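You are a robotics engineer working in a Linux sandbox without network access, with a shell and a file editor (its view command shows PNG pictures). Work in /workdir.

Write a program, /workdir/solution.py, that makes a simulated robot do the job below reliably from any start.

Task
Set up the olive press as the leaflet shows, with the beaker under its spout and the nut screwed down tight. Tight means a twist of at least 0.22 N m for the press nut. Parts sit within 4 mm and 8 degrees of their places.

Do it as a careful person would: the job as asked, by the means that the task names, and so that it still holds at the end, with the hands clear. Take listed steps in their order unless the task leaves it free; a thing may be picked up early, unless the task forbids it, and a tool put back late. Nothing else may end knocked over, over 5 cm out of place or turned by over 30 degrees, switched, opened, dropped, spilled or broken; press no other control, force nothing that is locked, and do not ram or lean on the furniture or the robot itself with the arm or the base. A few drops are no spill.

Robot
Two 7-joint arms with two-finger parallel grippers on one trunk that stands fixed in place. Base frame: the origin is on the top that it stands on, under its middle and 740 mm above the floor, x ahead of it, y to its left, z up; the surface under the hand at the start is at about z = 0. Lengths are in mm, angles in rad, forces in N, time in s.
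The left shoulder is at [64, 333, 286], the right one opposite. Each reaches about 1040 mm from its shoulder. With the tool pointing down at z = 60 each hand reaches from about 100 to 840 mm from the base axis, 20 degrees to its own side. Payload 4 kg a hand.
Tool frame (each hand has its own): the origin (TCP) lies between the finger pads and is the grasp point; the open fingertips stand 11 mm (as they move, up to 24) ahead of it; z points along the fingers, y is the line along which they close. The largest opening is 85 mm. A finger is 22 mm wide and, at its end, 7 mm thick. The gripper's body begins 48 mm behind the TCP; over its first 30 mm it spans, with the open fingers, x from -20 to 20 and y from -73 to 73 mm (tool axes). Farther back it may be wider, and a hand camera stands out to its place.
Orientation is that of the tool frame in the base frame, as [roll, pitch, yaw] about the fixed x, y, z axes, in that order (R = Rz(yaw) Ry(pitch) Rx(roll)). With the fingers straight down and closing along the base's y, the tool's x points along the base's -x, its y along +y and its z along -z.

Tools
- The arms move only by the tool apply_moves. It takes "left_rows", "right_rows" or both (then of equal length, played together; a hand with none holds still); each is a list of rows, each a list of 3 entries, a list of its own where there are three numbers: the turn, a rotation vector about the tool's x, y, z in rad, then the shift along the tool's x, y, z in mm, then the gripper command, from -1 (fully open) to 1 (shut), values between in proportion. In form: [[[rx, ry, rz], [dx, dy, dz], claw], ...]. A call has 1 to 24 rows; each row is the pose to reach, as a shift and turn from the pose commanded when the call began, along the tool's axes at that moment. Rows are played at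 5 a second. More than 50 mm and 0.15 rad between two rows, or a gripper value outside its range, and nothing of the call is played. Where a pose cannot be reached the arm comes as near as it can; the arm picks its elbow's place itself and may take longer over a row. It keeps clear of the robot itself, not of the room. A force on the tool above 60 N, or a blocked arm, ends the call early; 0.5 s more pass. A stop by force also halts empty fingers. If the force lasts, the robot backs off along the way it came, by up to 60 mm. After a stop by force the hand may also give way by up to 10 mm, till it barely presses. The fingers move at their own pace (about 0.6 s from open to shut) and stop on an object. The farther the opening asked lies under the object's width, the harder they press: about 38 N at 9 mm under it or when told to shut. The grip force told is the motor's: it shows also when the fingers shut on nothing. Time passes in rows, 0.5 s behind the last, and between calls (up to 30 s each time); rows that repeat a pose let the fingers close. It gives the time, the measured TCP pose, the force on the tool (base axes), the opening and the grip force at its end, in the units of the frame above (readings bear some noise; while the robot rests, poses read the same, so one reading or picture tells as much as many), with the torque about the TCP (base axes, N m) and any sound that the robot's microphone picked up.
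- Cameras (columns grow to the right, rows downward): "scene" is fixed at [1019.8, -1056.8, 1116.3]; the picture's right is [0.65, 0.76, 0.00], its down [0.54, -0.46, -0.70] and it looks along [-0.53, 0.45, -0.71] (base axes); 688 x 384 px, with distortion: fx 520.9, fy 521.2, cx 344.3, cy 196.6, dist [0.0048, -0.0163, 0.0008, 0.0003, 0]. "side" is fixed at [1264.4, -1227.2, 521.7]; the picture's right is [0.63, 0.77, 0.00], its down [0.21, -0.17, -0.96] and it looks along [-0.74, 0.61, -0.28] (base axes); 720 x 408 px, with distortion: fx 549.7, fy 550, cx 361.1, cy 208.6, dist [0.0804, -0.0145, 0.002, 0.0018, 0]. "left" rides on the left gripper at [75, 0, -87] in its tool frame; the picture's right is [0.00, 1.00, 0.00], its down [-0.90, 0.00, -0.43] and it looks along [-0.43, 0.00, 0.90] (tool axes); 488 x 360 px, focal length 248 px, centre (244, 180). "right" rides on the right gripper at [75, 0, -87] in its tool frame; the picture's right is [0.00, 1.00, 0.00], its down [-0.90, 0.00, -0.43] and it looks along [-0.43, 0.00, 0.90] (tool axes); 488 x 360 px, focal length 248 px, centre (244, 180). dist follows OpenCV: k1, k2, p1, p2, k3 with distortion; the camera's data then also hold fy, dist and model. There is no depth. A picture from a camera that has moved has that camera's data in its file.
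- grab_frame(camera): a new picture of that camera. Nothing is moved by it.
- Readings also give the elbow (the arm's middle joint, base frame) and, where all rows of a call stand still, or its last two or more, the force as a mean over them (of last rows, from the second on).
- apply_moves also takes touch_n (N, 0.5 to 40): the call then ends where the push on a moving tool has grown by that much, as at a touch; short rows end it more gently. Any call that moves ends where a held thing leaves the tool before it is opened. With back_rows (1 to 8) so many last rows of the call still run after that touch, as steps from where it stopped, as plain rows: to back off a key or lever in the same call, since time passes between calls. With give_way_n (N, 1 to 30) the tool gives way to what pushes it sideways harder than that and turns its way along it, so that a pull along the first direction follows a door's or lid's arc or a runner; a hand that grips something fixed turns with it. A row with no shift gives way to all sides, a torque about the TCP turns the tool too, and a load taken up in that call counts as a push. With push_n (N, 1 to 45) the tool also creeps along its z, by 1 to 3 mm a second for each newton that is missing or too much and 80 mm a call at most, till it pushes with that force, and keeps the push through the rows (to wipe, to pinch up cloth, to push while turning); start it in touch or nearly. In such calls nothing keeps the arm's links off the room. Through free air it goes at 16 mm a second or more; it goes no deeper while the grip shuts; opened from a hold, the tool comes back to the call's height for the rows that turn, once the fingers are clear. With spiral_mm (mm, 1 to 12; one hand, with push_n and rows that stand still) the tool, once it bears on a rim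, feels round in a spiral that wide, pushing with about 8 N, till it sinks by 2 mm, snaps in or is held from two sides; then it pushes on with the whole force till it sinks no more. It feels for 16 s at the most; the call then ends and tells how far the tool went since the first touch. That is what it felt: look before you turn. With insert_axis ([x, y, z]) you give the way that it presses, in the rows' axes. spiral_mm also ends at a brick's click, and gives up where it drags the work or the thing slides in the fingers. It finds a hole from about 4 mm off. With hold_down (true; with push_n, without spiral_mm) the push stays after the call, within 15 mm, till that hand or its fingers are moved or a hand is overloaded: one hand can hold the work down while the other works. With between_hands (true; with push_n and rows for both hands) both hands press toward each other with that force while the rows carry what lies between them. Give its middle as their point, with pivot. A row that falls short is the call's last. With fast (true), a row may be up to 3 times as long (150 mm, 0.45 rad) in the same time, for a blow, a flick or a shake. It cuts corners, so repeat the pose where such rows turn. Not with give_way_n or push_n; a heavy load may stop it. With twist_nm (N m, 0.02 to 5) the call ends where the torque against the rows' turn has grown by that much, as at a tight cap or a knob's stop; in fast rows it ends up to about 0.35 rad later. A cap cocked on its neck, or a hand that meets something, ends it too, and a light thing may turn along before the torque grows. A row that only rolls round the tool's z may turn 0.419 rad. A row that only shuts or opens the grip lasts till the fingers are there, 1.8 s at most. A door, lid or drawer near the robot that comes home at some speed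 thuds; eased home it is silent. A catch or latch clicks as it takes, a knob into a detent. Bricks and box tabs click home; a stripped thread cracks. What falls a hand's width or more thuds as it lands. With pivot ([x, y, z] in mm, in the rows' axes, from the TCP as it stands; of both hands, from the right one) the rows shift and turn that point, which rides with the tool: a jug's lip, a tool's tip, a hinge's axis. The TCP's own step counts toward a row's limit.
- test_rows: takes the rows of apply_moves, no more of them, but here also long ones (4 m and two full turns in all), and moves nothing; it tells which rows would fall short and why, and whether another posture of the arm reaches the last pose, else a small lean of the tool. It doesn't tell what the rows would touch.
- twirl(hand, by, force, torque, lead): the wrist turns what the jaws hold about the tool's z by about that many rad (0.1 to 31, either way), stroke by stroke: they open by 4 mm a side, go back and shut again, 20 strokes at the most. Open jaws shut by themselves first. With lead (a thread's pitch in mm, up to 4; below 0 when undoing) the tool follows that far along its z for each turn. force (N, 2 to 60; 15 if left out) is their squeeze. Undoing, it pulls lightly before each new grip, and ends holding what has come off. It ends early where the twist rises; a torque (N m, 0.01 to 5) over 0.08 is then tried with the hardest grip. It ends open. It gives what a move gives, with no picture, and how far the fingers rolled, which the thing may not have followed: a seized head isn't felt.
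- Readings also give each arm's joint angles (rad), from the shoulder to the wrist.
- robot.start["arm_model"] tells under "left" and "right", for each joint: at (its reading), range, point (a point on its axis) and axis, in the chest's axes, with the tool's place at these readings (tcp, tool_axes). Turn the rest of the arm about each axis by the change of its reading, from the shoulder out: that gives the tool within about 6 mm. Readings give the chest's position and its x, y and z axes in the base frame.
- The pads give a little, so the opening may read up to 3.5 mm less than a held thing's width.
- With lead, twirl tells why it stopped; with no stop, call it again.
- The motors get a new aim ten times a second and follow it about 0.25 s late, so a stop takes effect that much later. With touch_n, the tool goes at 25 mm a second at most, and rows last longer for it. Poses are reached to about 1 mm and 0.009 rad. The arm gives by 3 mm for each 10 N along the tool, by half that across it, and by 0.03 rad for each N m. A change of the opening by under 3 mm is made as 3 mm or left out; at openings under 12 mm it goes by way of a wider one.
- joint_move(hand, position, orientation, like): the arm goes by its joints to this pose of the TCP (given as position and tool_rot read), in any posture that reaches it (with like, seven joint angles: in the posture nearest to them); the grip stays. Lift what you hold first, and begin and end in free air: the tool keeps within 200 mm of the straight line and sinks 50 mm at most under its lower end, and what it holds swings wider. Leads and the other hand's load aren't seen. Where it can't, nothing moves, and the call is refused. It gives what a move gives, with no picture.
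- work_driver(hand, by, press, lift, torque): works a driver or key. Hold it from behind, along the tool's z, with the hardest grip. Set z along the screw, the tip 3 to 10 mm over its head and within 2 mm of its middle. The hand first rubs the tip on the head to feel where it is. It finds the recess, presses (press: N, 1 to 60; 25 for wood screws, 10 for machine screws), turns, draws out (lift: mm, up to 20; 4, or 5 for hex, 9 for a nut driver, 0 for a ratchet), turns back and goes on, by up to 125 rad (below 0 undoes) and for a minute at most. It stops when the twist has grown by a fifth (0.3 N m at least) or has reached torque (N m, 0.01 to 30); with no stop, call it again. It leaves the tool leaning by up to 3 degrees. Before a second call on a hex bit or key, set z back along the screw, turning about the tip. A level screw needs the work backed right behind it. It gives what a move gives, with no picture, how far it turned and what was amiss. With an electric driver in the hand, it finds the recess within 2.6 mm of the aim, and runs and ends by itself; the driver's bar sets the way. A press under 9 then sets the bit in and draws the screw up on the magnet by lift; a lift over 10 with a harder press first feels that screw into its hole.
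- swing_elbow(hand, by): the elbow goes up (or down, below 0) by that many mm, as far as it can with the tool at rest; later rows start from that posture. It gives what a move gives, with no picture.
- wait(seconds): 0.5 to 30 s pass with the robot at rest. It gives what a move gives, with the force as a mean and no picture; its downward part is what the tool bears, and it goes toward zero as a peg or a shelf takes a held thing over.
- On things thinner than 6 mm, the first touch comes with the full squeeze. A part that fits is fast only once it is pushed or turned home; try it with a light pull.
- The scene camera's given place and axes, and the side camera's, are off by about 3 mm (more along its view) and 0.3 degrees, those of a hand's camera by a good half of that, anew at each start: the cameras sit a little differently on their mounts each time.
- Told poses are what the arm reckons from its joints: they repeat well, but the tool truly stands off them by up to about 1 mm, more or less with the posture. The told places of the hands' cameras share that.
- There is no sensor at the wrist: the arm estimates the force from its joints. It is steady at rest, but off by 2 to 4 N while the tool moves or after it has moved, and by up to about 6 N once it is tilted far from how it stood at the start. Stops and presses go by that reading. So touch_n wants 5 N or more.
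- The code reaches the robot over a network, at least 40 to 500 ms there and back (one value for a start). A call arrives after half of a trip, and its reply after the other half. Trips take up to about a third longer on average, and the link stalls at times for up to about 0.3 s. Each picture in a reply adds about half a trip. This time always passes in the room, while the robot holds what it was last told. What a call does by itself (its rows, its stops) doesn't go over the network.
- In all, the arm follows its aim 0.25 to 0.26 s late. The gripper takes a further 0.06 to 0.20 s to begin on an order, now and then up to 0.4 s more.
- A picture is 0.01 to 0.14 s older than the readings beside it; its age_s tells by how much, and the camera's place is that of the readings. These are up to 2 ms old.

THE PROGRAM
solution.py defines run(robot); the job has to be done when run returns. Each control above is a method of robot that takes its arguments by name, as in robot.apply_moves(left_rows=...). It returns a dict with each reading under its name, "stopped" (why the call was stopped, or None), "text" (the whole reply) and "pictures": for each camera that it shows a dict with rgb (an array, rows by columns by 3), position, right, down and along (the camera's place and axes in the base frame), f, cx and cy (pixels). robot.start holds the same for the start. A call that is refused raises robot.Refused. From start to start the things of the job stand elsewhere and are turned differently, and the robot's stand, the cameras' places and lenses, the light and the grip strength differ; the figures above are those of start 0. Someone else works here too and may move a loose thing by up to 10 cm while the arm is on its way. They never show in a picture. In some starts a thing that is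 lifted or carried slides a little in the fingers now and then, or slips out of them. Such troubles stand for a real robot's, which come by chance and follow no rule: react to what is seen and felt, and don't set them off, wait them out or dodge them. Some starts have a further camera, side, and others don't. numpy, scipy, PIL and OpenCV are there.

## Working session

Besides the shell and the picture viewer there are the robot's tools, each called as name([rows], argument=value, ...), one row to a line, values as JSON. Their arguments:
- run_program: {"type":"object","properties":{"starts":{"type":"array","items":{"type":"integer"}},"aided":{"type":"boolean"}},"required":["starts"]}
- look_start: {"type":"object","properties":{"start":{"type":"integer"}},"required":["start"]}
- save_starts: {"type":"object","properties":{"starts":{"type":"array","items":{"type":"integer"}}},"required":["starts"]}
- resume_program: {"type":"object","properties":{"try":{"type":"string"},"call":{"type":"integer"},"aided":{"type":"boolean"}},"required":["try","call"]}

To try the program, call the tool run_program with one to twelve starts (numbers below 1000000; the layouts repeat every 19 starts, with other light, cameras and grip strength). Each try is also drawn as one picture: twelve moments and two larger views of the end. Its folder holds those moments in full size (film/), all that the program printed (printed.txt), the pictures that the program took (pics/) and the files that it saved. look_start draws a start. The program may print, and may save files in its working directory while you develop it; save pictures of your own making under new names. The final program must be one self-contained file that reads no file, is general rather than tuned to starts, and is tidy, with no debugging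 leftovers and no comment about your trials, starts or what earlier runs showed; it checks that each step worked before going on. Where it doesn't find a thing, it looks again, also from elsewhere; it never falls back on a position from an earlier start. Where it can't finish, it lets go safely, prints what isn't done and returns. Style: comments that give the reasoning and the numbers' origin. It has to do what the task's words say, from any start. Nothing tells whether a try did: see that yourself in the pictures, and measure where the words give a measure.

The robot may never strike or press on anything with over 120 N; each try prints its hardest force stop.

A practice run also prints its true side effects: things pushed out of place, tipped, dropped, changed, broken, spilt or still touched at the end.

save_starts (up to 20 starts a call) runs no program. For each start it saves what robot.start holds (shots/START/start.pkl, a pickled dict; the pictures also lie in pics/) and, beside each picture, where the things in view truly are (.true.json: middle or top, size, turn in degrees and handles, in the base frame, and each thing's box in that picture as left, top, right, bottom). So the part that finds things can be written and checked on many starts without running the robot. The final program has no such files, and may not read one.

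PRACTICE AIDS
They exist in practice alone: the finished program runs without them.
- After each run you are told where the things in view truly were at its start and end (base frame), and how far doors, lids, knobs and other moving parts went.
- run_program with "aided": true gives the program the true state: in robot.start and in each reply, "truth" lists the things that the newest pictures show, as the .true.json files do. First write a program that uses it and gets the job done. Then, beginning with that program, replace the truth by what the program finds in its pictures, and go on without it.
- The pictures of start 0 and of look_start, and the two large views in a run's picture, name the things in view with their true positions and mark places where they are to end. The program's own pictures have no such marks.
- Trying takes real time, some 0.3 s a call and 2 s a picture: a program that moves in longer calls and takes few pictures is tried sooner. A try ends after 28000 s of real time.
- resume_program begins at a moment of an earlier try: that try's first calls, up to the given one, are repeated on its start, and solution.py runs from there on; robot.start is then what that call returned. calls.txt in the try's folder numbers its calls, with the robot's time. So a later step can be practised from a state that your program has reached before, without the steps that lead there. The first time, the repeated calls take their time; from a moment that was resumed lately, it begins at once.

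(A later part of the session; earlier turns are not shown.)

run_program(starts=[64,65,66,67,68,69,70,71], aided=true)

```text
start 64: the program ran to its end; ended at 1636 s after 981 calls; force stops 0; side effects: none; picture: runs/027_start64/film.png
truly, at the start (base frame, mm): oil beaker middle [206.0, -689.0, 23.0], turned 73.0 degrees; filled press mat middle [419.0, -496.0, 12.0], turned 87.0 degrees; filled press mat middle [426.0, -705.0, 12.0], turned 96.0 degrees; basket half middle [195.0, -515.0, 40.0], turned 93.0 degrees; basket staple middle [307.0, -541.0, 37.0], turned 97.0 degrees; half plate middle [454.0, -93.0, 16.0], turned 102.0 degrees; basket half middle [159.0, -48.0, 40.0], turned 91.0 degrees; basket staple middle [300.0, -485.0, 37.0], turned 97.0 degrees; half plate middle [455.0, 82.0, 16.0], turned 79.0 degrees; press block middle [294.0, -133.0, 12.0], turned 75.0 degrees; press block middle [337.0, -64.0, 12.0], turned 91.0 degrees; press block middle [341.0, -11.0, 12.0], turned 101.0 degrees; press block middle [319.0, 46.0, 12.0], turned 92.0 degrees; thrust disc middle [304.0, -715.0, 9.0], turned 90.0 degrees; press nut middle [239.0, 129.0, 11.0], turned -146.0 degrees; staple rest middle [303.0, -513.0, 20.0], turned 97.0 degrees
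truly, at the end (base frame, mm): oil beaker middle [375.0, -300.0, 39.0], turned -166.0 degrees; filled press mat middle [246.0, -299.0, 110.0], turned 100.0 degrees; filled press mat middle [246.0, -299.0, 87.0], turned 111.0 degrees; basket half middle [283.0, -299.0, 115.0], turned -90.0 degrees; basket staple middle [245.0, -217.0, 140.0], turned 93.0 degrees; half plate middle [213.0, -300.0, 137.0], turned 90.0 degrees; basket half middle [207.0, -300.0, 115.0], turned 90.0 degrees; basket staple middle [245.0, -383.0, 140.0], turned 93.0 degrees; half plate middle [276.0, -300.0, 137.0], turned -90.0 degrees; press block middle [276.0, -300.0, 169.0], turned -179.0 degrees; press block middle [214.0, -300.0, 169.0], turned -30.0 degrees; press block middle [247.0, -268.0, 145.0], turned 90.0 degrees; press block middle [247.0, -331.0, 145.0], turned 90.0 degrees; thrust disc middle [246.0, -300.0, 190.0], turned -75.0 degrees; press nut middle [245.0, -300.0, 210.0], turned 150.0 degrees
Setback: forced drop.
Setback: forced drop.
Setback: forced drop.
Setback: forced drop.
The press is set up and its nut is tight.

start 65: the program ran to its end; ended at 1932 s after 974 calls; force stops 0; side effects: none; picture: runs/027_start65/film.png
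truly, at the start (base frame, mm): oil beaker middle [65.0, -743.0, 23.0], turned 88.0 degrees; filled press mat middle [440.0, -573.0, 12.0], turned 92.0 degrees; filled press mat middle [435.0, -736.0, 12.0], turned 85.0 degrees; basket half middle [142.0, -599.0, 40.0], turned 85.0 degrees; basket staple middle [313.0, -572.0, 37.0], turned 95.0 degrees; half plate middle [451.0, -160.0, 16.0], turned 91.0 degrees; basket half middle [156.0, -106.0, 40.0], turned 77.0 degrees; basket staple middle [308.0, -516.0, 37.0], turned 95.0 degrees; half plate middle [440.0, 13.0, 16.0], turned 99.0 degrees; press block middle [303.0, -203.0, 12.0], turned 102.0 degrees; press block middle [281.0, -127.0, 12.0], turned 68.0 degrees; press block middle [319.0, -71.0, 12.0], turned 90.0 degrees; press block middle [288.0, -11.0, 12.0], turned 77.0 degrees; thrust disc middle [302.0, -778.0, 9.0], turned 94.0 degrees; press nut middle [226.0, 99.0, 11.0], turned 149.0 degrees; staple rest middle [311.0, -544.0, 20.0], turned 95.0 degrees
truly, at the end (base frame, mm): oil beaker middle [374.0, -350.0, 39.0], turned 89.0 degrees; filled press mat middle [246.0, -349.0, 110.0], turned 46.0 degrees; filled press mat middle [245.0, -351.0, 87.0], turned 25.0 degrees; basket half middle [282.0, -351.0, 115.0], turned -89.0 degrees; basket staple middle [316.0, -545.0, 26.0], turned 95.0 degrees; half plate middle [451.0, -160.0, 16.0], turned 91.0 degrees; basket half middle [207.0, -351.0, 115.0], turned 90.0 degrees; basket staple middle [245.0, -268.0, 140.0], turned -91.0 degrees; half plate middle [440.0, 13.0, 16.0], turned 99.0 degrees; press block middle [303.0, -203.0, 12.0], turned 102.0 degrees; press block middle [281.0, -127.0, 12.0], turned 68.0 degrees; press block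 middle [319.0, -71.0, 12.0], turned 90.0 degrees; press block middle [288.0, -11.0, 12.0], turned 77.0 degrees; thrust disc middle [302.0, -778.0, 9.0], turned 94.0 degrees; press nut middle [226.0, 99.0, 11.0], turned 149.0 degrees; staple rest middle [311.0, -544.0, 20.0], turned 95.0 degrees
Setback: the basket half catches on something.
Setback: forced drop.
Setback: no arm can move the staple.
Setback: the right arm did not arrive (stopped in row 21 (right hand): the force on the tool changed by as much as was asked; the commanded pose now lies on the row's line, as far along as the tool got).
Setback: the right arm did not arrive (stopped in row 22 (right hand): the force on the tool changed by as much as was asked; the commanded pose now lies on the row's line, as far along as the tool got).
Setback: the right arm did not arrive (stopped in row 19 (right hand): the force on the tool changed by as much as was asked; the commanded pose now lies on the row's line, as far along as the tool got).
Setback: the right arm did not arrive (stopped in row 21 (right hand): the force on the tool changed by as much as was asked; the commanded pose now lies on the row's line, as far along as the tool got).
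Setback: the right arm did not arrive (stopped in row 21 (right hand): the force on the tool changed by as much as was asked; the commanded pose now lies on the row's line, as far along as the tool got).
Setback: the right arm did not arrive (stopped in row 19 (right hand): the force on the tool changed by as much as was asked; the commanded pose now lies on the row's line, as far along as the tool got).
Setback: the right arm did not arrive (stopped in row 19 (right hand): the force on the tool changed by as much as was asked; the commanded pose now lies on the row's line, as far along as the tool got).
Setback: the right arm did not arrive (stopped in row 22 (right hand): the force on the tool changed by as much as was asked; the commanded pose now lies on the row's line, as far along as the tool got).
Setback: the right arm did not arrive (stopped in row 19 (right hand): the force on the tool changed by as much as was asked; the commanded pose now lies on the row's line, as far along as the tool got).
Setback: the right arm did not arrive (stopped in row 21 (right hand): the force on the tool changed by as much as was asked; the commanded pose now lies on the row's line, as far along as the tool got).
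Setback: the right arm did not arrive (stopped in row 22 (right hand): the force on the tool changed by as much as was asked; the commanded pose now lies on the row's line, as far along as the tool got).
Stopped: the staple could not be brought to its place. Not done: staples, half plates, lower blocks, upper blocks, thrust disc, nut, tightening.

start 66: the program ran to its end; ended at 2947 s after 1719 calls; force stops 0; side effects: none; picture: runs/027_start66/film.png
truly, at the start (base frame, mm): oil beaker middle [178.0, -736.0, 23.0], turned 64.0 degrees; filled press mat middle [437.0, -536.0, 12.0], turned 99.0 degrees; filled press mat middle [432.0, -734.0, 12.0], turned 85.0 degrees; basket half middle [174.0, -568.0, 40.0], turned 95.0 degrees; basket staple middle [296.0, -620.0, 37.0], turned 81.0 degrees; half plate middle [461.0, -134.0, 16.0], turned 96.0 degrees; basket half middle [119.0, -144.0, 40.0], turned 105.0 degrees; basket staple middle [305.0, -564.0, 37.0], turned 81.0 degrees; half plate middle [442.0, 35.0, 16.0], turned 81.0 degrees; press block middle [278.0, -187.0, 12.0], turned 70.0 degrees; press block middle [237.0, -123.0, 12.0], turned 85.0 degrees; press block middle [248.0, -57.0, 12.0], turned 88.0 degrees; press block middle [306.0, -15.0, 12.0], turned 90.0 degrees; thrust disc middle [280.0, -746.0, 9.0], turned 99.0 degrees; press nut middle [285.0, 62.0, 11.0], turned -154.0 degrees; leaflet middle [-42.0, -651.0, 133.0], turned 92.0 degrees
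truly, at the end (base frame, mm): oil beaker middle [374.0, -350.0, 39.0], turned -76.0 degrees; filled press mat middle [246.0, -352.0, 110.0], turned 114.0 degrees; filled press mat middle [246.0, -351.0, 87.0], turned 24.0 degrees; basket half middle [282.0, -350.0, 115.0], turned -90.0 degrees; basket staple middle [244.0, -268.0, 140.0], turned -89.0 degrees; half plate middle [276.0, -349.0, 137.0], turned -90.0 degrees; basket half middle [207.0, -350.0, 115.0], turned 90.0 degrees; basket staple middle [244.0, -433.0, 140.0], turned 92.0 degrees; half plate middle [214.0, -350.0, 137.0], turned 90.0 degrees; press block middle [215.0, -352.0, 169.0], turned 0.0 degrees; press block middle [275.0, -349.0, 169.0], turned -180.0 degrees; press block middle [247.0, -381.0, 145.0], turned 90.0 degrees; press block middle [245.0, -319.0, 145.0], turned 90.0 degrees; thrust disc middle [245.0, -350.0, 190.0], turned 99.0 degrees; press nut middle [245.0, -350.0, 210.0], turned 133.0 degrees; staple rest middle [300.0, -592.0, 20.0], turned 81.0 degrees
Setback: the right arm did not arrive (stopped in row 15 (right hand): the force on the tool changed by as much as was asked; the commanded pose now lies on the row's line, as far along as the tool got).
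Setback: forced drop.
Setback: forced drop.
Setback: the basket half or something near it has been moved.
Setback: the right arm did not arrive (stopped in row 7 (right hand): the held thing left the tool; the commanded pose is now the measured one).
Setback: forced drop.
Setback: forced drop.
Setback: forced drop.
The press is set up and its nut is tight.

start 67: the program ran to its end; ended at 1205 s after 858 calls; force stops 0; side effects: none; picture: runs/027_start67/film.png
truly, at the start (base frame, mm): oil beaker middle [171.0, -694.0, 23.0], turned 80.0 degrees; filled press mat middle [433.0, -492.0, 12.0], turned 102.0 degrees; filled press mat middle [410.0, -705.0, 12.0], turned 99.0 degrees; basket half middle [174.0, -523.0, 40.0], turned 75.0 degrees; basket staple middle [307.0, -525.0, 37.0], turned 98.0 degrees; half plate middle [448.0, -112.0, 16.0], turned 96.0 degrees; basket half middle [174.0, -80.0, 40.0], turned 77.0 degrees; basket staple middle [300.0, -470.0, 37.0], turned 98.0 degrees; half plate middle [453.0, 82.0, 16.0], turned 75.0 degrees; press block middle [352.0, -118.0, 12.0], turned 89.0 degrees; press block middle [325.0, -70.0, 12.0], turned 97.0 degrees; press block middle [307.0, -18.0, 12.0], turned 98.0 degrees; press block middle [333.0, 37.0, 12.0], turned 98.0 degrees; thrust disc middle [269.0, -687.0, 9.0], turned 91.0 degrees; press nut middle [301.0, 110.0, 11.0], turned 161.0 degrees; staple rest middle [303.0, -498.0, 20.0], turned 98.0 degrees
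truly, at the end (base frame, mm): oil beaker middle [372.0, -292.0, 39.0], turned -156.0 degrees; filled press mat middle [365.0, -364.0, 63.0], turned 104.0 degrees; filled press mat middle [247.0, -301.0, 87.0], turned 54.0 degrees; basket half middle [174.0, -523.0, 40.0], turned 75.0 degrees; basket staple middle [307.0, -525.0, 37.0], turned 98.0 degrees; half plate middle [448.0, -112.0, 16.0], turned 96.0 degrees; basket half middle [174.0, -80.0, 40.0], turned 77.0 degrees; basket staple middle [300.0, -470.0, 37.0], turned 98.0 degrees; half plate middle [453.0, 82.0, 16.0], turned 75.0 degrees; press block middle [352.0, -118.0, 12.0], turned 89.0 degrees; press block middle [325.0, -70.0, 12.0], turned 97.0 degrees; press block middle [307.0, -18.0, 12.0], turned 98.0 degrees; press block middle [333.0, 37.0, 12.0], turned 98.0 degrees; thrust disc middle [269.0, -687.0, 9.0], turned 91.0 degrees; press nut middle [301.0, 110.0, 11.0], turned 161.0 degrees
Setback: forced drop.
Setback: the right arm did not arrive (stopped in row 9 (right hand): the force on the tool changed by as much as was asked; the commanded pose now lies on the row's line, as far along as the tool got).
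Setback: the left arm did not arrive (stopped in row 9 (left hand): the force on the tool changed by as much as was asked; the commanded pose now lies on the row's line, as far along as the tool got).
Setback: the right arm did not arrive (stopped in row 8 (right hand): the force on the tool changed by as much as was asked; the commanded pose now lies on the row's line, as far along as the tool got).
Setback: the right arm did not arrive (stopped in row 9 (right hand): the force on the tool changed by as much as was asked; the commanded pose now lies on the row's line, as far along as the tool got).
Setback: the right arm did not arrive (stopped in row 8 (right hand): the force on the tool changed by as much as was asked; the commanded pose now lies on the row's line, as far along as the tool got).
Setback: the right arm did not arrive (stopped in row 9 (right hand): the force on the tool changed by as much as was asked; the commanded pose now lies on the row's line, as far along as the tool got).
Setback: the right arm did not arrive (stopped in row 8 (right hand): the force on the tool changed by as much as was asked; the commanded pose now lies on the row's line, as far along as the tool got).
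Setback: the left arm did not arrive (stopped in row 9 (left hand): the force on the tool changed by as much as was asked; the commanded pose now lies on the row's line, as far along as the tool got).
Setback: the left arm did not arrive (stopped in row 9 (left hand): the force on the tool changed by as much as was asked; the commanded pose now lies on the row's line, as far along as the tool got).
Setback: the right arm did not arrive (stopped in row 8 (right hand): the force on the tool changed by as much as was asked; the commanded pose now lies on the row's line, as far along as the tool got).
Setback: the right arm did not arrive (stopped in row 8 (right hand): the force on the tool changed by as much as was asked; the commanded pose now lies on the row's line, as far along as the tool got).
Stopped: the beaker could not be brought to its place. Not done: beaker, upper mat, basket, staples, half plates, lower blocks, upper blocks, thrust disc, nut, tightening.

start 68: the program ran to its end; ended at 1330 s after 810 calls; force stops 0; side effects: none; picture: runs/027_start68/film.png
truly, at the start (base frame, mm): oil beaker middle [174.0, -669.0, 23.0], turned 93.0 degrees; filled press mat middle [424.0, -497.0, 12.0], turned 102.0 degrees; filled press mat middle [415.0, -683.0, 12.0], turned 82.0 degrees; basket half middle [194.0, -521.0, 40.0], turned 98.0 degrees; basket staple middle [302.0, -555.0, 37.0], turned 100.0 degrees; half plate middle [450.0, -114.0, 16.0], turned 79.0 degrees; basket half middle [166.0, -60.0, 40.0], turned 59.0 degrees; basket staple middle [292.0, -500.0, 37.0], turned 100.0 degrees; half plate middle [441.0, 32.0, 16.0], turned 98.0 degrees; press block middle [325.0, -141.0, 12.0], turned 108.0 degrees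; press block middle [311.0, -74.0, 12.0], turned 87.0 degrees; press block middle [317.0, -28.0, 12.0], turned 88.0 degrees; press block middle [332.0, 21.0, 12.0], turned 92.0 degrees; thrust disc middle [288.0, -718.0, 9.0], turned 81.0 degrees; press nut middle [301.0, 140.0, 11.0], turned 172.0 degrees; staple rest middle [297.0, -527.0, 20.0], turned 100.0 degrees
truly, at the end (base frame, mm): oil beaker middle [373.0, -300.0, 39.0], turned 66.0 degrees; filled press mat middle [245.0, -299.0, 87.0], turned -96.0 degrees; filled press mat middle [245.0, -298.0, 110.0], turned 36.0 degrees; basket half middle [207.0, -301.0, 115.0], turned 89.0 degrees; basket staple middle [230.0, -438.0, 4.0], turned -142.0 degrees; half plate middle [450.0, -114.0, 16.0], turned 79.0 degrees; basket half middle [283.0, -301.0, 115.0], turned -89.0 degrees; basket staple middle [246.0, -218.0, 140.0], turned -92.0 degrees; half plate middle [441.0, 32.0, 16.0], turned 98.0 degrees; press block middle [325.0, -141.0, 12.0], turned 108.0 degrees; press block middle [311.0, -74.0, 12.0], turned 87.0 degrees; press block middle [317.0, -28.0, 12.0], turned 88.0 degrees; press block middle [332.0, 21.0, 12.0], turned 92.0 degrees; thrust disc middle [288.0, -718.0, 9.0], turned 81.0 degrees; press nut middle [301.0, 140.0, 11.0], turned 172.0 degrees; staple rest middle [297.0, -527.0, 20.0], turned 100.0 degrees
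Setback: forced drop.
Setback: forced drop.
Setback: forced drop.
Setback: no arm can move the staple.
Setback: the right arm did not arrive (stopped in row 4 (right hand): the arm was blocked (upper arm on something outside); the commanded pose is now the measured one).
Setback: the right arm did not arrive (stopped in row 5 (right hand): the arm was blocked (upper arm on something outside); the commanded pose is now the measured one).
Stopped: the hand cannot get clear. Not done: staples, half plates, lower blocks, upper blocks, thrust disc, nut, tightening.

start 69: the program ran to its end; ended at 2629 s after 1521 calls; force stops 0; side effects: none; picture: runs/027_start69/film.png
truly, at the start (base frame, mm): oil beaker middle [203.0, -708.0, 23.0], turned 108.0 degrees; filled press mat middle [416.0, -511.0, 12.0], turned 89.0 degrees; filled press mat middle [426.0, -663.0, 12.0], turned 99.0 degrees; basket half middle [200.0, -525.0, 40.0], turned 87.0 degrees; basket staple middle [303.0, -536.0, 37.0], turned 98.0 degrees; half plate middle [442.0, -105.0, 16.0], turned 85.0 degrees; basket half middle [168.0, -35.0, 40.0], turned 113.0 degrees; basket staple middle [295.0, -481.0, 37.0], turned 98.0 degrees; half plate middle [464.0, 88.0, 16.0], turned 86.0 degrees; press block middle [319.0, -139.0, 12.0], turned 93.0 degrees; press block middle [300.0, -76.0, 12.0], turned 82.0 degrees; press block middle [327.0, -8.0, 12.0], turned 89.0 degrees; press block middle [314.0, 42.0, 12.0], turned 96.0 degrees; thrust disc middle [295.0, -718.0, 9.0], turned 92.0 degrees; press nut middle [231.0, 132.0, 11.0], turned -178.0 degrees; staple rest middle [299.0, -509.0, 20.0], turned 98.0 degrees
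truly, at the end (base frame, mm): oil beaker middle [374.0, -300.0, 39.0], turned -45.0 degrees; filled press mat middle [246.0, -301.0, 87.0], turned 105.0 degrees; filled press mat middle [246.0, -299.0, 110.0], turned 42.0 degrees; basket half middle [207.0, -299.0, 115.0], turned 90.0 degrees; basket staple middle [245.0, -382.0, 140.0], turned 90.0 degrees; half plate middle [214.0, -300.0, 137.0], turned 90.0 degrees; basket half middle [282.0, -300.0, 115.0], turned -90.0 degrees; basket staple middle [245.0, -217.0, 140.0], turned 93.0 degrees; half plate middle [276.0, -300.0, 137.0], turned -88.0 degrees; press block middle [246.0, -269.0, 145.0], turned 90.0 degrees; press block middle [246.0, -331.0, 145.0], turned 90.0 degrees; press block middle [215.0, -301.0, 169.0], turned -179.0 degrees; press block middle [277.0, -300.0, 169.0], turned -179.0 degrees; thrust disc middle [245.0, -300.0, 190.0], turned 148.0 degrees; press nut middle [245.0, -300.0, 210.0], turned 163.0 degrees; leaflet middle [34.0, -723.0, 133.0], turned 88.0 degrees
Setback: the beaker or something near it has been moved.
Setback: forced drop.
Setback: forced drop.
Setback: forced drop.
Setback: forced drop.
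Setback: forced drop.
Setback: forced drop.
Setback: forced drop.
Setback: forced drop.
The press is set up and its nut is tight.

start 70: the program ran to its end; ended at 1740 s after 1096 calls; force stops 0; side effects: none; picture: runs/027_start70/film.png
truly, at the start (base frame, mm): oil beaker middle [191.0, -696.0, 23.0], turned 101.0 degrees; filled press mat middle [415.0, -522.0, 12.0], turned 80.0 degrees; filled press mat middle [429.0, -687.0, 12.0], turned 100.0 degrees; basket half middle [207.0, -549.0, 40.0], turned 84.0 degrees; basket staple middle [306.0, -552.0, 37.0], turned 96.0 degrees; half plate middle [457.0, -96.0, 16.0], turned 99.0 degrees; basket half middle [200.0, -40.0, 40.0], turned 92.0 degrees; basket staple middle [300.0, -496.0, 37.0], turned 96.0 degrees; half plate middle [461.0, 95.0, 16.0], turned 79.0 degrees; press block middle [303.0, -156.0, 12.0], turned 78.0 degrees; press block middle [304.0, -73.0, 12.0], turned 94.0 degrees; press block middle [347.0, -25.0, 12.0], turned 83.0 degrees; press block middle [359.0, 24.0, 12.0], turned 84.0 degrees; thrust disc middle [289.0, -712.0, 9.0], turned 93.0 degrees; press nut middle [270.0, 128.0, 11.0], turned -151.0 degrees; staple rest middle [303.0, -524.0, 20.0], turned 96.0 degrees
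truly, at the end (base frame, mm): oil beaker middle [374.0, -300.0, 39.0], turned -94.0 degrees; filled press mat middle [246.0, -299.0, 110.0], turned 95.0 degrees; filled press mat middle [245.0, -300.0, 87.0], turned 54.0 degrees; basket half middle [283.0, -300.0, 115.0], turned -90.0 degrees; basket staple middle [246.0, -217.0, 140.0], turned -88.0 degrees; half plate middle [214.0, -300.0, 137.0], turned 90.0 degrees; basket half middle [208.0, -301.0, 115.0], turned 90.0 degrees; basket staple middle [245.0, -383.0, 140.0], turned 91.0 degrees; half plate middle [275.0, -300.0, 137.0], turned -90.0 degrees; press block middle [246.0, -269.0, 145.0], turned 90.0 degrees; press block middle [214.0, -300.0, 169.0], turned 0.0 degrees; press block middle [276.0, -299.0, 169.0], turned -180.0 degrees; press block middle [247.0, -331.0, 145.0], turned -90.0 degrees; thrust disc middle [245.0, -300.0, 190.0], turned -57.0 degrees; press nut middle [245.0, -300.0, 210.0], turned 153.0 degrees; staple rest middle [303.0, -524.0, 20.0], turned 95.0 degrees
Setback: forced drop.
Setback: forced drop.
Setback: the fingers did not close on the block.
Setback: forced drop.
Setback: forced drop.
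The press is set up and its nut is tight.

start 71: the program ran to its end; ended at 2912 s after 1715 calls; force stops 0; side effects: none; picture: runs/027_start71/film.png
truly, at the start (base frame, mm): oil beaker middle [194.0, -686.0, 23.0], turned 88.0 degrees; filled press mat middle [395.0, -480.0, 12.0], turned 90.0 degrees; filled press mat middle [421.0, -628.0, 12.0], turned 80.0 degrees; basket half middle [186.0, -526.0, 40.0], turned 89.0 degrees; basket staple middle [278.0, -511.0, 37.0], turned 78.0 degrees; half plate middle [451.0, -97.0, 16.0], turned 87.0 degrees; basket half middle [142.0, -53.0, 40.0], turned 73.0 degrees; basket staple middle [290.0, -456.0, 37.0], turned 78.0 degrees; half plate middle [458.0, 78.0, 16.0], turned 77.0 degrees; press block middle [300.0, -122.0, 12.0], turned 84.0 degrees; press block middle [349.0, -74.0, 12.0], turned 90.0 degrees; press block middle [279.0, -9.0, 12.0], turned 86.0 degrees; press block middle [330.0, 81.0, 12.0], turned 98.0 degrees; thrust disc middle [289.0, -724.0, 9.0], turned 105.0 degrees; press nut middle [167.0, 119.0, 11.0], turned -159.0 degrees; staple rest middle [284.0, -483.0, 20.0], turned 78.0 degrees
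truly, at the end (base frame, mm): oil beaker middle [374.0, -299.0, 39.0], turned -106.0 degrees; filled press mat middle [247.0, -300.0, 110.0], turned 102.0 degrees; filled press mat middle [246.0, -299.0, 87.0], turned 97.0 degrees; basket half middle [282.0, -299.0, 115.0], turned -90.0 degrees; basket staple middle [245.0, -217.0, 140.0], turned -89.0 degrees; half plate middle [213.0, -300.0, 137.0], turned 90.0 degrees; basket half middle [207.0, -298.0, 115.0], turned 89.0 degrees; basket staple middle [244.0, -381.0, 140.0], turned 91.0 degrees; half plate middle [276.0, -300.0, 137.0], turned -90.0 degrees; press block middle [214.0, -300.0, 169.0], turned -179.0 degrees; press block middle [246.0, -331.0, 145.0], turned -168.0 degrees; press block middle [246.0, -270.0, 145.0], turned 91.0 degrees; press block middle [276.0, -299.0, 169.0], turned -180.0 degrees; thrust disc middle [245.0, -300.0, 190.0], turned 15.0 degrees; press nut middle [245.0, -300.0, 210.0], turned 154.0 degrees
Setback: forced drop.
Setback: forced drop.
Setback: the basket half or something near it has been moved.
Setback: the right arm did not arrive (stopped in row 4 (right hand): the held thing left the tool; the commanded pose is now the measured one).
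Setback: forced drop.
Setback: forced drop.
Setback: forced drop.
Setback: forced drop.
Setback: forced drop.
Setback: the right arm did not arrive (stopped in row 7 (right hand): the held thing left the tool; the commanded pose is now the measured one).
Setback: the right arm did not arrive (stopped in row 6 (right hand): the arm was blocked (upper arm on something outside); the commanded pose is now the measured one).
Setback: forced drop.
Setback: forced drop.
The press is set up and its nut is tight.
```

```bash
cd /workdir; cat dev/lf.sh; for s in 64 66 69 70 71; do echo == $s; grep -E "DROP|TRUTH|suspects|identify|FALLEN|PRINT|LOST|review" runs/027_start$s/log.txt | cut -c1-190; done
```

```text
#!/bin/bash
# lf.sh run fromcall tocall width
awk -v a=$2 -v b=$3 '{n=substr($1,2)+0} n>=a&&n<=b' /workdir/runs/$1/log.txt | grep -v "test:" | sed -E "s/^\[([0-9]+) [0-9]+s\] +/\1 /; s/share \[.* ([0-9]+)\]/s\1/; s/el \[[^]]*\] //; s/stopped in (row [0-9]+) \([a-z]+ hand\): the (force|held).*/STOP \1 \2/; s/\{'touch_n': ([0-9]+).0\}/t\1/; s/\[ +/[/g; s/\(STOP.*//" | tr -s ' ' | cut -c1-${4:-170}
== 64
[109 144s]   review 7 {'new': 17}
[153 246s] DROP mat at [ 419.1 -495.6   36.2] 1 of 8 w 0.0
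[153 246s] PRINT Setback: forced drop.
[176 272s]   review 3 {'new': [('mat', [421.0, -491.0, -0.0])]}
[333 545s] DROP basket half at [ 283.7 -570.3   80.3] 4 of 24 w 0.0
[333 545s] PRINT Setback: forced drop.
[338 550s]   TRUTH odd ('basket half', [221.0, -535.0, 35.0], 46.0, 90, [0.0, 69.0])
[389 616s]   review 3 {'moved': [('staple rest', 3.9), ('staple', 3.2)], 'lacks': ['basket half']}
[389 616s]   suspects basket half 3 [[222, -534, 34], [201, -374, 53]]
[410 657s]   identify basket half 3 [ 222. -534.   34.] (array([ 222., -535.,   35.]), 'tilt', 90) best shares [98 94 87 86]
[411 657s] plan basket half FALLEN tilt90 w26 -> tilt29 to [ 374. -666.] right at [ 250.3 -563.1   73. ] lean -90 room 20.0/20.0 ease 15/38
[416 678s]   review 1 {'moved': [('staple', 4.5)]}
[447 726s]   review 3 {'new': [('basket half', [354.0, -666.0, -0.0])]}
[606 1000s] DROP half plate at [484.3  75.8  34.2] 1 of 23 w 0.0
[606 1000s] PRINT Setback: forced drop.
[661 1071s]   review 3 {'new': [('half plate', [493.0, 74.0, 0.0])]}
[730 1190s] DROP block at [336.7 -64.4  43.2] 1 of 9 w 0.0
[730 1190s] PRINT Setback: forced drop.
[735 1195s]   TRUTH odd ('press block', [339.0, -84.0, 12.0], -174.0, 90, [0.0, 24.0])
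[780 1251s]   review 3 {'new': [('block', [339.0, -84.0, -0.0])]}
[842 1359s]   TRUTH odd ('press block', [213.0, -300.0, 169.0], -178.0, 90, [157.0, 181.0])
[869 1404s]   TRUTH odd ('press block', [213.0, -300.0, 169.0], -177.0, 90, [157.0, 181.0])
[907 1472s]   TRUTH odd ('press block', [213.0, -300.0, 169.0], -12.0, 90, [157.0, 181.0])
[975 1623s]   TRUTH odd ('press block', [214.0, -300.0, 169.0], -30.0, 90, [157.0, 181.0])
[975 1623s] PRINT The press is set up and its nut is tight.
== 66
[110 149s]   review 7 {'new': 17}
[122 199s] PRINT Setback: the right arm did not arrive (stopped in row 15 (right hand): the force on the tool changed by as much as was asked; the commanded pose now lies on the row's line, 
[146 228s]   review 3 {'gone': [('beaker', [179.0, -737.0])], 'new': [('beaker', [123.0, -782.0, 0.0])]}
[161 262s] DROP beaker at [ 393.6 -760.6   43.3] 9 of 22 w 53.9
[161 262s] PRINT Setback: forced drop.
[238 386s]   review 1 {'moved': [('mat', 2.9)]}
[386 626s] DROP basket half at [ 155.9 -135.   228.3] 1 of 7 w 0.0
[386 626s] PRINT Setback: forced drop.
[391 630s]   TRUTH odd ('basket half', [128.0, 37.0, 35.0], -46.0, 90, [0.0, 69.0])
[443 706s]   review 3 {'lacks': ['basket half']}
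[443 706s]   suspects basket half 3 [[139, 11, 56], [159, -275, 72]]
[464 748s]   identify basket half 3 [139.  11.  56.] False best shares [71 70 68 52]
[486 790s]   identify basket half 3 [ 159. -275.   72.] False best shares [54 49 47 46]
[533 864s]   review 7 {'lacks': ['basket half']}
[533 864s]   suspects basket half 7 [[127, 35, 38], [221, -437, 77]]
[553 918s]   identify basket half 3 [127.  35.  38.] (array([127.,  37.,  35.]), 'tilt', 90) best shares [74 52 44 37]
[602 1020s]   review 3 {'lacks': ['basket half']}
[602 1020s]   suspects basket half 3 [[240, 221, 44], [241, -70, 35]]
[625 1068s]   identify basket half 3 [240. 221.  44.] (array([241., 219.,  41.]), 'tilt', 179) best shares [82 77 39 28]
[628 1082s] plan basket half FALLEN tilt179 w26 -> tilt89  right at [259.5 185.9  80.3] lean -30 room 20.0/13.0 ease 33/33
[654 1149s]   TRUTH odd ('basket half', [239.0, 220.0, 35.0], -149.0, 90, [0.0, 69.0])
[667 1166s]   review 3 {'lacks': ['basket half']}
[667 1166s]   suspects basket half 3 [[239, 221, 32], [233, -90, 70]]
[690 1214s]   identify basket half 3 [239. 221.  32.] (array([239., 220.,  36.]), 'tilt', 90) best shares [89 87 79 76]
[701 1252s] plan basket half FALLEN tilt89 w80 -> tilt29 to [400. 173.] left at [155.5  63.6  -2.8] lean 0 room 19.8/8.4 ease 37/42
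[706 1260s] PRINT Setback: the basket half or something near it has been moved.
[730 1287s] plan basket half FALLEN tilt89 w80 -> tilt29 to [ 380. -158.] left at [156.1  64.1  -3.3] lean 0 room 20.0/20.0 ease 37/34
[754 1340s]   TRUTH odd ('basket half', [187.0, 27.0, 36.0], 169.0, 90, [-12.0, 84.0])
[767 1356s]   review 3 {'gone': [('nut', [286.0, 61.0])], 'new': [('nut', [293.0, 57.0, -0.0])], 'lacks': ['basket half']}
[767 1356s]   suspects basket half 3 [[182, 29, 35], [245, -358, 37]]
[789 1398s]   identify basket half 3 [182.  29.  35.] (array([187.,  27.,  36.]), 'tilt', 90) best shares [93 82 80 79]
[792 1414s] plan basket half FALLEN tilt90 w26 -> tilt0 to [379. -67.] left at [189.1  67.1  73.2] lean 60 room 20.0/8.9 ease 41/30
[817 1463s]   TRUTH odd ('basket half', [362.0, -100.0, 45.0], 150.0, 7, [-5.0, 95.0])
[830 1480s]   review 3 {'lacks': ['basket half']}
[830 1480s]   suspects basket half 3 [[281, -331, 44], [364, -100, 47], [268, 78, 51]]
[861 1540s]   identify basket half 4 [ 281. -331.   44.] False best shares []
[881 1570s]   identify basket half 3 [ 364. -100.   47.] (array([ 362., -100.,   46.]), 'tilt', 7) best shares [81 33 31 29]
[892 1600s] plan basket half FALLEN tilt6 w7 -> tilt0  right at [385.3 -65.1  10. ] lean 20 room 20.0/7.9 ease 9/6
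[923 1659s] plan basket half FALLEN tilt90 w26 -> tilt0 to [273. 201.] right at [217.8 253.   73.2] lean -60 room 20.0/5.8 ease 37/48
[962 1731s]   review 3 {'new': [('basket half', [271.0, 201.0, 0.0])], 'moved': [('block', 2.8), ('block', 2.9), ('nut', 3.1)]}
[1005 1808s] PRINT Setback: the right arm did not arrive (stopped in row 7 (right hand): the held thing left the tool; the commanded pose is now the measured one).
[1088 1927s]   review 1 {'moved': [('staple rest', 3.1)]}
[1154 2042s] DROP half plate at [ 489.8 -148.6   39.2] 2 of 25 w 0.0
[1154 2042s] PRINT Setback: forced drop.
[1210 2115s]   review 3 {'new': [('half plate', [498.0, -151.0, 0.0])], 'moved': [('block', 2.6)]}
[1352 2347s] DROP block at [ 237.7 -123.1   43.5] 1 of 12 w 0.0
[1352 2347s] PRINT Setback: forced drop.
[1421 2439s]   review 3 {'new': [('block', [235.0, -145.0, 0.0])]}
[1491 2548s] DROP block at [ 278.8 -212.1  182.9] 2 of 10 w 0.0
[1491 2548s] PRINT Setback: forced drop.
[1542 2612s]   review 3 {'new': [('block', [306.0, -195.0, -0.0])]}
[1713 2936s] PRINT The press is set up and its nut is tight.
== 69
[110 161s]   review 7 {'new': 17}
[120 206s]   review 1 {'gone': [('beaker', [203.0, -708.0])], 'new': [('beaker', [181.0, -791.0, -0.0])]}
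[120 206s] PRINT Setback: the beaker or something near it has been moved.
[161 268s] DROP beaker at [ 180.6 -789.9   29.2] 1 of 28 w 0.0
[161 268s] PRINT Setback: forced drop.
[184 297s]   review 3 {'new': [('beaker', [180.0, -789.0, 0.0])]}
[277 459s]   review 1 {'moved': [('mat', 2.6)]}
[286 478s] DROP mat at [ 427.5 -614.    43.7] 2 of 11 w 0.0
[286 478s] PRINT Setback: forced drop.
[342 554s]   review 3 {'new': [('mat', [426.0, -608.0, 0.0])], 'moved': [('staple rest', 2.9)]}
[420 681s] DROP basket half at [202.1 -19.6  40.8] 1 of 8 w 0.0
[420 681s] PRINT Setback: forced drop.
[425 686s]   TRUTH odd ('basket half', [105.0, -79.0, 35.0], 123.0, 90, [0.0, 69.0])
[475 756s]   review 3 {'lacks': ['basket half']}
[475 756s]   suspects basket half 3 [[111, -89, 35], [173, -197, 40]]
[497 802s]   identify basket half 3 [111. -89.  35.] (array([104., -78.,  35.]), 'tilt', 90) best shares [95 80 78 74]
[538 898s] plan basket half FALLEN tilt90 w26 -> tilt29 to [380. 167.] left at [137.6 -55.9  73.3] lean -90 room 20.0/20.0 ease 45/39
[577 980s]   review 3 {'new': [('basket half', [369.0, 161.0, 0.0])]}
[631 1086s] DROP staple at [ 325.2 -350.   174.5] 12 of 23 w 0.0
[631 1086s] PRINT Setback: forced drop.
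[636 1092s]   TRUTH odd ('basket staple', [383.0, -456.0, 4.0], -155.0, 90, [0.0, 8.0])
[655 1118s]   review 3 {'lacks': ['staple']}
[655 1118s]   suspects staple 3 [[385, -456, 4], [402, -120, 18], [384, -306, 42], [434, -180, 19], [270, -314, 210], [411, -392, 24]]
[678 1181s]   identify staple 3 [ 385. -456.    4.] (array([ 384., -455.,    6.]), 'tilt', 88) best shares [82 80 74 72]
[708 1234s] plan staple FALLEN tilt88 w34 -> tilt0  right at [ 403.5 -444.8    5.2] lean 45 room 7.9/3.0 ease 5/3
[856 1508s] DROP half plate at [ 415.3 -186.5   79.9] 12 of 23 w 0.0
[856 1508s] PRINT Setback: forced drop.
[910 1580s]   review 3 {'new': [('half plate', [416.0, -186.0, 0.0])], 'moved': [('nut', 2.6)]}
[1069 1856s] DROP block at [327.   -7.   43.6] 1 of 13 w 0.0
[1069 1856s] PRINT Setback: forced drop.
[1133 1941s]   review 3 {'new': [('block', [329.0, -7.0, 0.0])]}
[1219 2098s] DROP thrust disc at [ 350.  -582.1   77.5] 6 of 20 w 0.0
[1219 2098s] PRINT Setback: forced drop.
[1224 2103s]   TRUTH odd ('thrust disc', [352.0, -584.0, 15.0], 47.0, 10, [-2.0, 32.0])
[1287 2190s]   review 3 {'lacks': ['thrust disc']}
[1287 2190s]   suspects thrust disc 3 [[353, -584, 20], [263, -371, 28], [509, -550, 38]]
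[1309 2234s]   identify thrust disc 3 [ 353. -584.   20.] (array([ 352., -583.,   15.]), 'tilt', 9) best shares [93 93 93 93]
[1310 2234s] plan block FALLEN tilt6 w24 -> tilt0  right at [ 276.8 -300.1  162.5] lean 25 room 4.4/3.6 ease 19/24
[1350 2306s] plan thrust disc FALLEN tilt9 w32 -> tilt0  right at [ 351.4 -582.6    6.4] lean 0 room 12.2/7.8 ease 25/17
[1398 2398s] DROP nut at [ 322.7 -112.9  135.2] 7 of 13 w 0.0
[1398 2398s] PRINT Setback: forced drop.
[1449 2466s]   review 3 {'new': [('nut', [323.0, -112.0, 0.0])]}
[1516 2620s] PRINT The press is set up and its nut is tight.
== 70
[113 149s]   review 7 {'new': 17}
[315 504s] DROP basket half at [ 261.4 -572.    80.9] 2 of 23 w 0.0
[315 504s] PRINT Setback: forced drop.
[320 509s]   TRUTH odd ('basket half', [175.0, -535.0, 35.0], 63.0, 90, [0.0, 69.0])
[373 577s]   review 3 {'lacks': ['basket half']}
[373 577s]   suspects basket half 3 [[184, -514, 45]]
[394 616s]   identify basket half 3 [ 184. -514.   45.] (array([ 174., -534.,   35.]), 'tilt', 90) best shares [96 83 79 74]
[395 616s] plan basket half FALLEN tilt89 w26 -> tilt29 to [ 354. -666.] right at [ 209.5 -552.3   72.7] lean -90 room 8.2/14.4 ease 20/27
[433 695s]   review 3 {'new': [('basket half', [337.0, -660.0, 0.0])]}
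[553 888s] DROP half plate at [486.6 -91.4  41.2] 1 of 10 w 0.0
[553 888s] PRINT Setback: forced drop.
[625 980s]   review 3 {'new': [('half plate', [485.0, -91.0, 0.0])]}
[733 1166s] PRINT Setback: the fingers did not close on the block.
[756 1193s]   review 3 {'new': [('block', [444.0, 27.0, -0.0])]}
[773 1220s] DROP block at [443.8  26.8  44.3] 1 of 12 w 0.0
[773 1220s] PRINT Setback: forced drop.
[826 1283s]   review 3 {'new': [('block', [435.0, 22.0, 0.0])]}
[843 1311s] DROP block at [434.6  23.1  43.5] 1 of 12 w 0.0
[843 1311s] PRINT Setback: forced drop.
[896 1375s]   review 3 {'new': [('block', [434.0, 21.0, -0.0])]}
[1091 1732s] PRINT The press is set up and its nut is tight.
== 71
[110 153s]   review 7 {'new': 17}
[124 208s] DROP beaker at [ 194.7 -686.5   52. ] 1 of 17 w 0.0
[124 208s] PRINT Setback: forced drop.
[151 247s]   review 3 {'new': [('beaker', [195.0, -685.0, 0.0])]}
[198 331s] DROP mat at [ 393.6 -480.7   79.8] 1 of 8 w 0.0
[198 331s] PRINT Setback: forced drop.
[236 378s]   review 3 {'new': [('mat', [395.0, -477.0, -0.0])], 'moved': [('staple rest', 2.8)]}
[366 587s]   review 1 {'gone': [('basket half', [178.0, -65.0])], 'new': [('basket half', [218.0, -97.0, -0.0])]}
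[366 587s] PRINT Setback: the basket half or something near it has been moved.
[437 716s] PRINT Setback: the right arm did not arrive (stopped in row 4 (right hand): the held thing left the tool; the commanded pose is now the measured one).
[495 798s]   review 3 {'new': [('basket half', [223.0, -488.0, 0.0])]}
[510 841s] DROP basket half at [ 223.9 -488.5  123.3] 2 of 25 w 0.0
[510 841s] PRINT Setback: forced drop.
[515 846s]   TRUTH odd ('basket half', [129.0, -432.0, 42.0], 5.0, 83, [-28.0, 113.0])
[568 925s]   review 3 {'lacks': ['basket half']}
[568 925s]   suspects basket half 3 [[139, -432, 49]]
[589 969s]   identify basket half 3 [ 139. -432.   49.] (array([ 129., -432.,   43.]), 'tilt', 83) best shares [95 79 75 70]
[590 969s] plan basket half FALLEN tilt83 w26 -> tilt89  right at [ 120.4 -477.1   73.4] lean -45 room 20.0/20.0 ease 36/31
[616 1047s]   TRUTH odd ('basket half', [400.0, -600.0, 35.0], -90.0, 90, [0.0, 69.0])
[628 1062s]   review 3 {'lacks': ['basket half']}
[628 1062s]   suspects basket half 3 [[398, -599, 35], [251, -315, 42]]
[649 1107s]   identify basket half 3 [ 398. -599.   35.] (array([ 400., -600.,   35.]), 'tilt', 90) best shares [96 92 82 81]
[652 1124s] plan basket half FALLEN tilt89 w26 -> tilt0 to [ 419. -567.] right at [ 359.7 -599.8   73.3] lean 60 room 20.0/20.0 ease 42/23
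[689 1190s]   review 3 {'new': [('basket half', [419.0, -569.0, 0.0])]}
[809 1401s] DROP half plate at [482.5 -98.2  42.1] 1 of 10 w 0.0
[809 1401s] PRINT Setback: forced drop.
[881 1505s]   review 3 {'new': [('half plate', [495.0, -102.0, 1.0])]}
[904 1550s] DROP staple at [ 245.6 -212.7  176.3] 1 of 2 w 0.0
[904 1550s] PRINT Setback: forced drop.
[1057 1812s] DROP block at [349.7 -73.6  44.7] 1 of 8 w 0.0
[1057 1812s] PRINT Setback: forced drop.
[1123 1900s]   review 3 {'new': [('block', [346.0, -71.0, -0.0])]}
[1139 1930s] DROP block at [329.2  80.6  44.3] 1 of 11 w 0.0
[1139 1930s] PRINT Setback: forced drop.
[1206 2020s]   review 3 {'new': [('block', [328.0, 76.0, -0.0])]}
[1248 2097s] PRINT Setback: the right arm did not arrive (stopped in row 7 (right hand): the held thing left the tool; the commanded pose is now the measured one).
[1253 2102s]   TRUTH odd ('press block', [384.0, -200.0, 28.0], -105.0, 90, [16.0, 40.0])
[1285 2144s]   review 3 {'lacks': ['block']}
[1285 2144s]   suspects block 3 [[384, -199, 30], [280, -198, 13]]
[1306 2185s]   identify block 3 [ 384. -199.   30.] (array([ 384., -200.,   28.]), 'tilt', 2) best shares [93 92 92 92]
[1333 2236s]   TRUTH odd ('press block', [246.0, -331.0, 145.0], 142.0, 90, [133.0, 157.0])
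[1365 2293s]   TRUTH odd ('press block', [246.0, -331.0, 145.0], -14.0, 90, [133.0, 157.0])
[1390 2359s] PRINT Setback: the right arm did not arrive (stopped in row 6 (right hand): the arm was blocked (upper arm on something outside); the commanded pose is now the measured one).
[1463 2482s]   TRUTH odd ('press block', [246.0, -331.0, 145.0], -79.0, 90, [133.0, 157.0])
[1481 2515s] DROP thrust disc at [ 289.  -724.    42.7] 1 of 13 w 0.0
[1481 2515s] PRINT Setback: forced drop.
[1550 2610s]   review 3 {'new': [('thrust disc', [289.0, -721.0, -0.0])], 'moved': [('staple rest', 2.6)]}
[1577 2655s]   TRUTH odd ('press block', [246.0, -331.0, 145.0], -57.0, 90, [133.0, 157.0])
[1592 2685s] DROP nut at [276.9 -29.7 105.2] 5 of 13 w 0.0
[1592 2685s] PRINT Setback: forced drop.
[1643 2750s]   review 3 {'new': [('nut', [277.0, -30.0, 0.0])]}
[1710 2902s]   TRUTH odd ('press block', [246.0, -331.0, 145.0], -168.0, 90, [133.0, 157.0])
[1710 2902s] PRINT The press is set up and its nut is tight.
```

```bash
cd /workdir; dev/lf.sh 027_start68 690 830 200; grep -E "^(7[89][0-9]|8[01][0-9]) " runs/027_start68/joints.txt; echo; dev/lf.sh 027_start71 1365 1400 200;  grep -E "^(138[0-9]|139[0-5]) " runs/027_start71/joints.txt
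```

```text
691 identify staple 3 [230. -440. 10.] (array([229., -439., 5.]), 'tilt', 90) best shares [85 83 83 83]
691 STATE 11
692 plan staple right at [290.8 -500.6 14.3] lean -15 room 9.6/3.0 ease 24/26
699 review 1 {'moved': [('staple rest', 2.6)]}
705 held [-1.1 -1.2 -1.2 -1.7 3.1 -0.9] s84 w 33.9
713 held [0.1 -0.7 3. -0.9 3.6 -0.6] s76 w 33.9
716 held [-0.5 -1.1 2.8 -2.5 7.7 -2. ] s83 w 33.9
737 inspect staple fresh [1.7 84.3 117.6 3.7 -0.6 -1.1] misfit 1.6 s91 SECOND LOOK
737 STATE 12
737 PRINT Setback: no arm can move the staple.
741 inspect staple other [1.7 84.2 117.6 3.8 -0.6 -1.1] misfit 1.5 s91 
762 review 3 {'moved': [('staple rest', 2.7)], 'lacks': ['staple']}
762 suspects staple 3 [[80, -435, 18], [273, -277, 144], [279, -168, 17], [342, -154, 19], [253, -75, 17], [136, -226, 20], [385, -296, 33], [411, -204, 24]]
778 r 5 [78. -421.3 271.6] F [-0.7 0.3 1.6] w 84.8 0.1 
779 r 0 {'seconds': 0.5} [77.9 -421.3 271.9] F [-0.6 0.1 1.7] w 84.8 0.0 
782 r 5 [79.1 -424.9 342.7] F [-1.1 0.5 0.5] w 84.8 0.1 
783 r 5 [80.9 -428.3 359.2] F [-0.9 -0.3 1.6] w 84.8 0.0 stopped in row 4 (right hand): the arm was blocked (upper arm on somet
783 STATE 13
783 PRINT Setback: the right arm did not arrive (stopped in row 4 (right hand): the arm was blocked (upper arm on something outside); the commanded pose is now the measured one).
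784 r 1 [80.9 -428.4 359.2] F [-0.8 -0.2 1.5] w 84.8 0.1 
785 r 1 [80.9 -428.4 359.2] F [-0.6 -0.2 1.6] w 84.8 0.1 
786 r 0 {'seconds': 0.5} [80.9 -428.4 359.2] F [-0.8 0. 1.5] w 84.8 0.0 
787 inspect staple other [1.7 84.2 117.6 3.8 -0.6 -1.1] misfit 1.5 s91 
789 r 5 [80.9 -428.4 361.1] F [-0.7 -0.4 0.8] w 84.8 0.1 
799 r 5 [77.7 -414.3 285.4] F [-0.6 0.7 1.1] w 84.8 0.1 
800 r 0 {'seconds': 0.5} [77.8 -414.3 285.7] F [-0.7 0.9 1. ] w 84.8 0.1 
803 r 5 [79.1 -418.6 359.8] F [0.4 0.5 0.5] w 85.1 0.0 
804 r 5 [79. -422.9 358.5] F [-0.9 0.5 0.6] w 84.8 0.0 stopped in row 5 (right hand): the arm was blocked (upper arm on somet
804 STATE 14
804 PRINT Setback: the right arm did not arrive (stopped in row 5 (right hand): the arm was blocked (upper arm on something outside); the commanded pose is now the measured one).
804 PRINT Stopped: the hand cannot get clear. Not done: staples, half plates, lower blocks, upper blocks, thrust disc, nut, tightening.
805 r 1 [79.2 -423.3 359.3] F [-0.8 0.3 0. ] w 85.1 0.0 
806 r 1 [79.3 -423.3 359.3] F [-0.6 0.4 -0.1] w 85.1 0.1 
782 apply r 1296.7 [  79 -425  343] [-22 -37  17 120  10  95 -11] [-173 -240  624]
783 apply r 1298.9 [  81 -428  359] [-18 -37  18 117  11  98   5] [-179 -259  625]
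784 apply r 1299.7 [  81 -428  359] [-18 -37  18 117  11  98   5] [-179 -259  625]
785 apply r 1300.4 [  81 -428  359] [-18 -37  18 117  11  98   5] [-179 -259  625]
786 wait r 1301.5 [  81 -428  359] [-18 -37  18 117  11  98   5] [-179 -259  625]
789 apply r 1304.0 [  81 -428  361] [-32 -34  15 117   9  96 -15] [-141 -211  636]
790 apply r 1305.5 [  81 -428  363] [-49 -32  10 116   5  95 -41] [ -90 -166  643]
791 apply r 1307.3 [  81 -428  363] [-66 -31   5 116   2  94 -69] [ -34 -136  647]
792 apply r 1308.8 [  81 -429  365] [-82 -30  -1 116  -1  95 -98] [  25 -122  650]
793 apply r 1309.6 [  81 -428  365] [-82 -31  -1 116  -1  95 -97] [  24 -119  648]
794 wait r 1310.6 [  81 -428  365] [-82 -31  -1 116  -1  95 -97] [  24 -119  648]
797 apply r 1312.7 [  80 -424  359] [-68 -31   4 117   2  94 -75] [ -26 -129  645]
798 apply r 1314.3 [  79 -419  359] [-52 -33   8 118   5  95 -50] [ -86 -153  639]
799 apply r 1315.8 [  78 -414  285] [-39 -35  14 131   8  83 -29] [-131 -183  630]
800 wait r 1316.8 [  78 -414  286] [-39 -35  14 131   8  83 -29] [-132 -182  630]
803 apply r 1319.0 [  79 -419  360] [-25 -37  15 118   9  98  -8] [-170 -230  624]
804 apply r 1320.5 [  79 -423  358] [-14 -37  18 118  11  99   6] [-188 -274  621]
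805 apply r 1321.3 [  79 -423  359] [-14 -37  18 117  11  99   6] [-188 -274  621]
806 apply r 1322.0 [  79 -423  359] [-14 -37  18 117  11  99   6] [-188 -274  621]
807 apply r 1323.7 [ 144 -559  377] [ -8 -17  44 103  12  90  16] [ -57 -320  690]
808 joint r 1327.0 [ 144 -559  378] [-66  -9   3 102   1  88  34] [  27 -270  701]
809 apply r 1328.7 [ 281 -697  394] [-58  16   1  71   0  93  10] [ 117 -433  690]
810 apply r 1329.8 [ 349 -740  398] [-55  27  -1  55   0  98   0] [ 163 -489  662]

1365 TRUTH odd ('press block', [246.0, -331.0, 145.0], -14.0, 90, [133.0, 157.0])
1365 inspect block fresh [-31.1 0.7 157.8 0. 0. -89.5] misfit 1.0 s98 
1365 STATE 27
1370 plan block right at [327.4 77.6 -0.6] lean 25 room 20.0/3.6 ease 24/24
1385 held [0.5 -0.1 0.1 -0.1 -0. 0.1] s95 w 24.0
1389 r 10 [235.4 -222.2 249.8] F [0.5 0.2 1.3] w 24.0 23.7 
1390 r 10 [231.5 -232.1 248. ] F [0.2 0.1 1.8] w 24.0 23.9 stopped in row 6 (right hand): the arm was blocked (upper arm on somet
1390 PRINT Setback: the right arm did not arrive (stopped in row 6 (right hand): the arm was blocked (upper arm on something outside); the commanded pose is now the measured one).
1391 r 1 t9 [231.2 -232.5 247.8] F [0.4 0. 2. ] w 24.0 23.9 
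1380 apply r 2330.9 [348  76 113] [ 37  49 -12  75 -10  73 134] [ 315 -143  564]
1381 apply r 2335.1 [349  75  37] [ 37  56 -12  77 -10  65 136] [ 341 -127  525]
1382 apply r 2336.2 [349  76  37] [ 36  56 -12  77  -9  65 136] [ 342 -128  524]
1383 apply r 2338.4 [350  75  68] [ 37  53 -12  77 -11  68 136] [ 330 -134  542]
1384 wait r 2339.7 [349  75  67] [ 37  53 -12  77 -11  68 136] [ 330 -134  542]
1386 apply r 2348.8 [328 -14  86] [ 25  38 -11 106 -23  48 127] [ 297 -224  617]
1387 apply r 2351.6 [ 294 -108  125] [ 12  19  -9 133 -43  33 122] [ 197 -307  683]
1388 apply r 2354.5 [ 258 -178  220] [  4 -14  -6 142 -34  42  80] [ -38 -343  695]
1389 apply r 2357.3 [ 235 -222  250] [-14 -36 -19 142 -26  51  37] [-180 -274  627]
1390 apply r 2359.0 [ 232 -232  248] [-23 -40 -24 142 -27  55  26] [-194 -227  605]
1391 apply r 2360.0 [ 231 -232  248] [-23 -40 -24 142 -27  55  26] [-194 -227  605]
1392 apply r 2363.2 [ 270 -187  221] [ -7 -19 -20 143 -32  37  53] [ -75 -319  684]
1393 apply r 2365.9 [ 308 -118  167] [  3  10 -19 134 -38  31  93] [ 128 -333  701]
1394 apply r 2368.7 [336 -43 117] [ 11  32 -23 115 -21  39 108] [ 275 -296  646]
1395 apply r 2371.5 [347  40  68] [ 24  50 -25  89  -4  56 120] [ 355 -208  560]
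```

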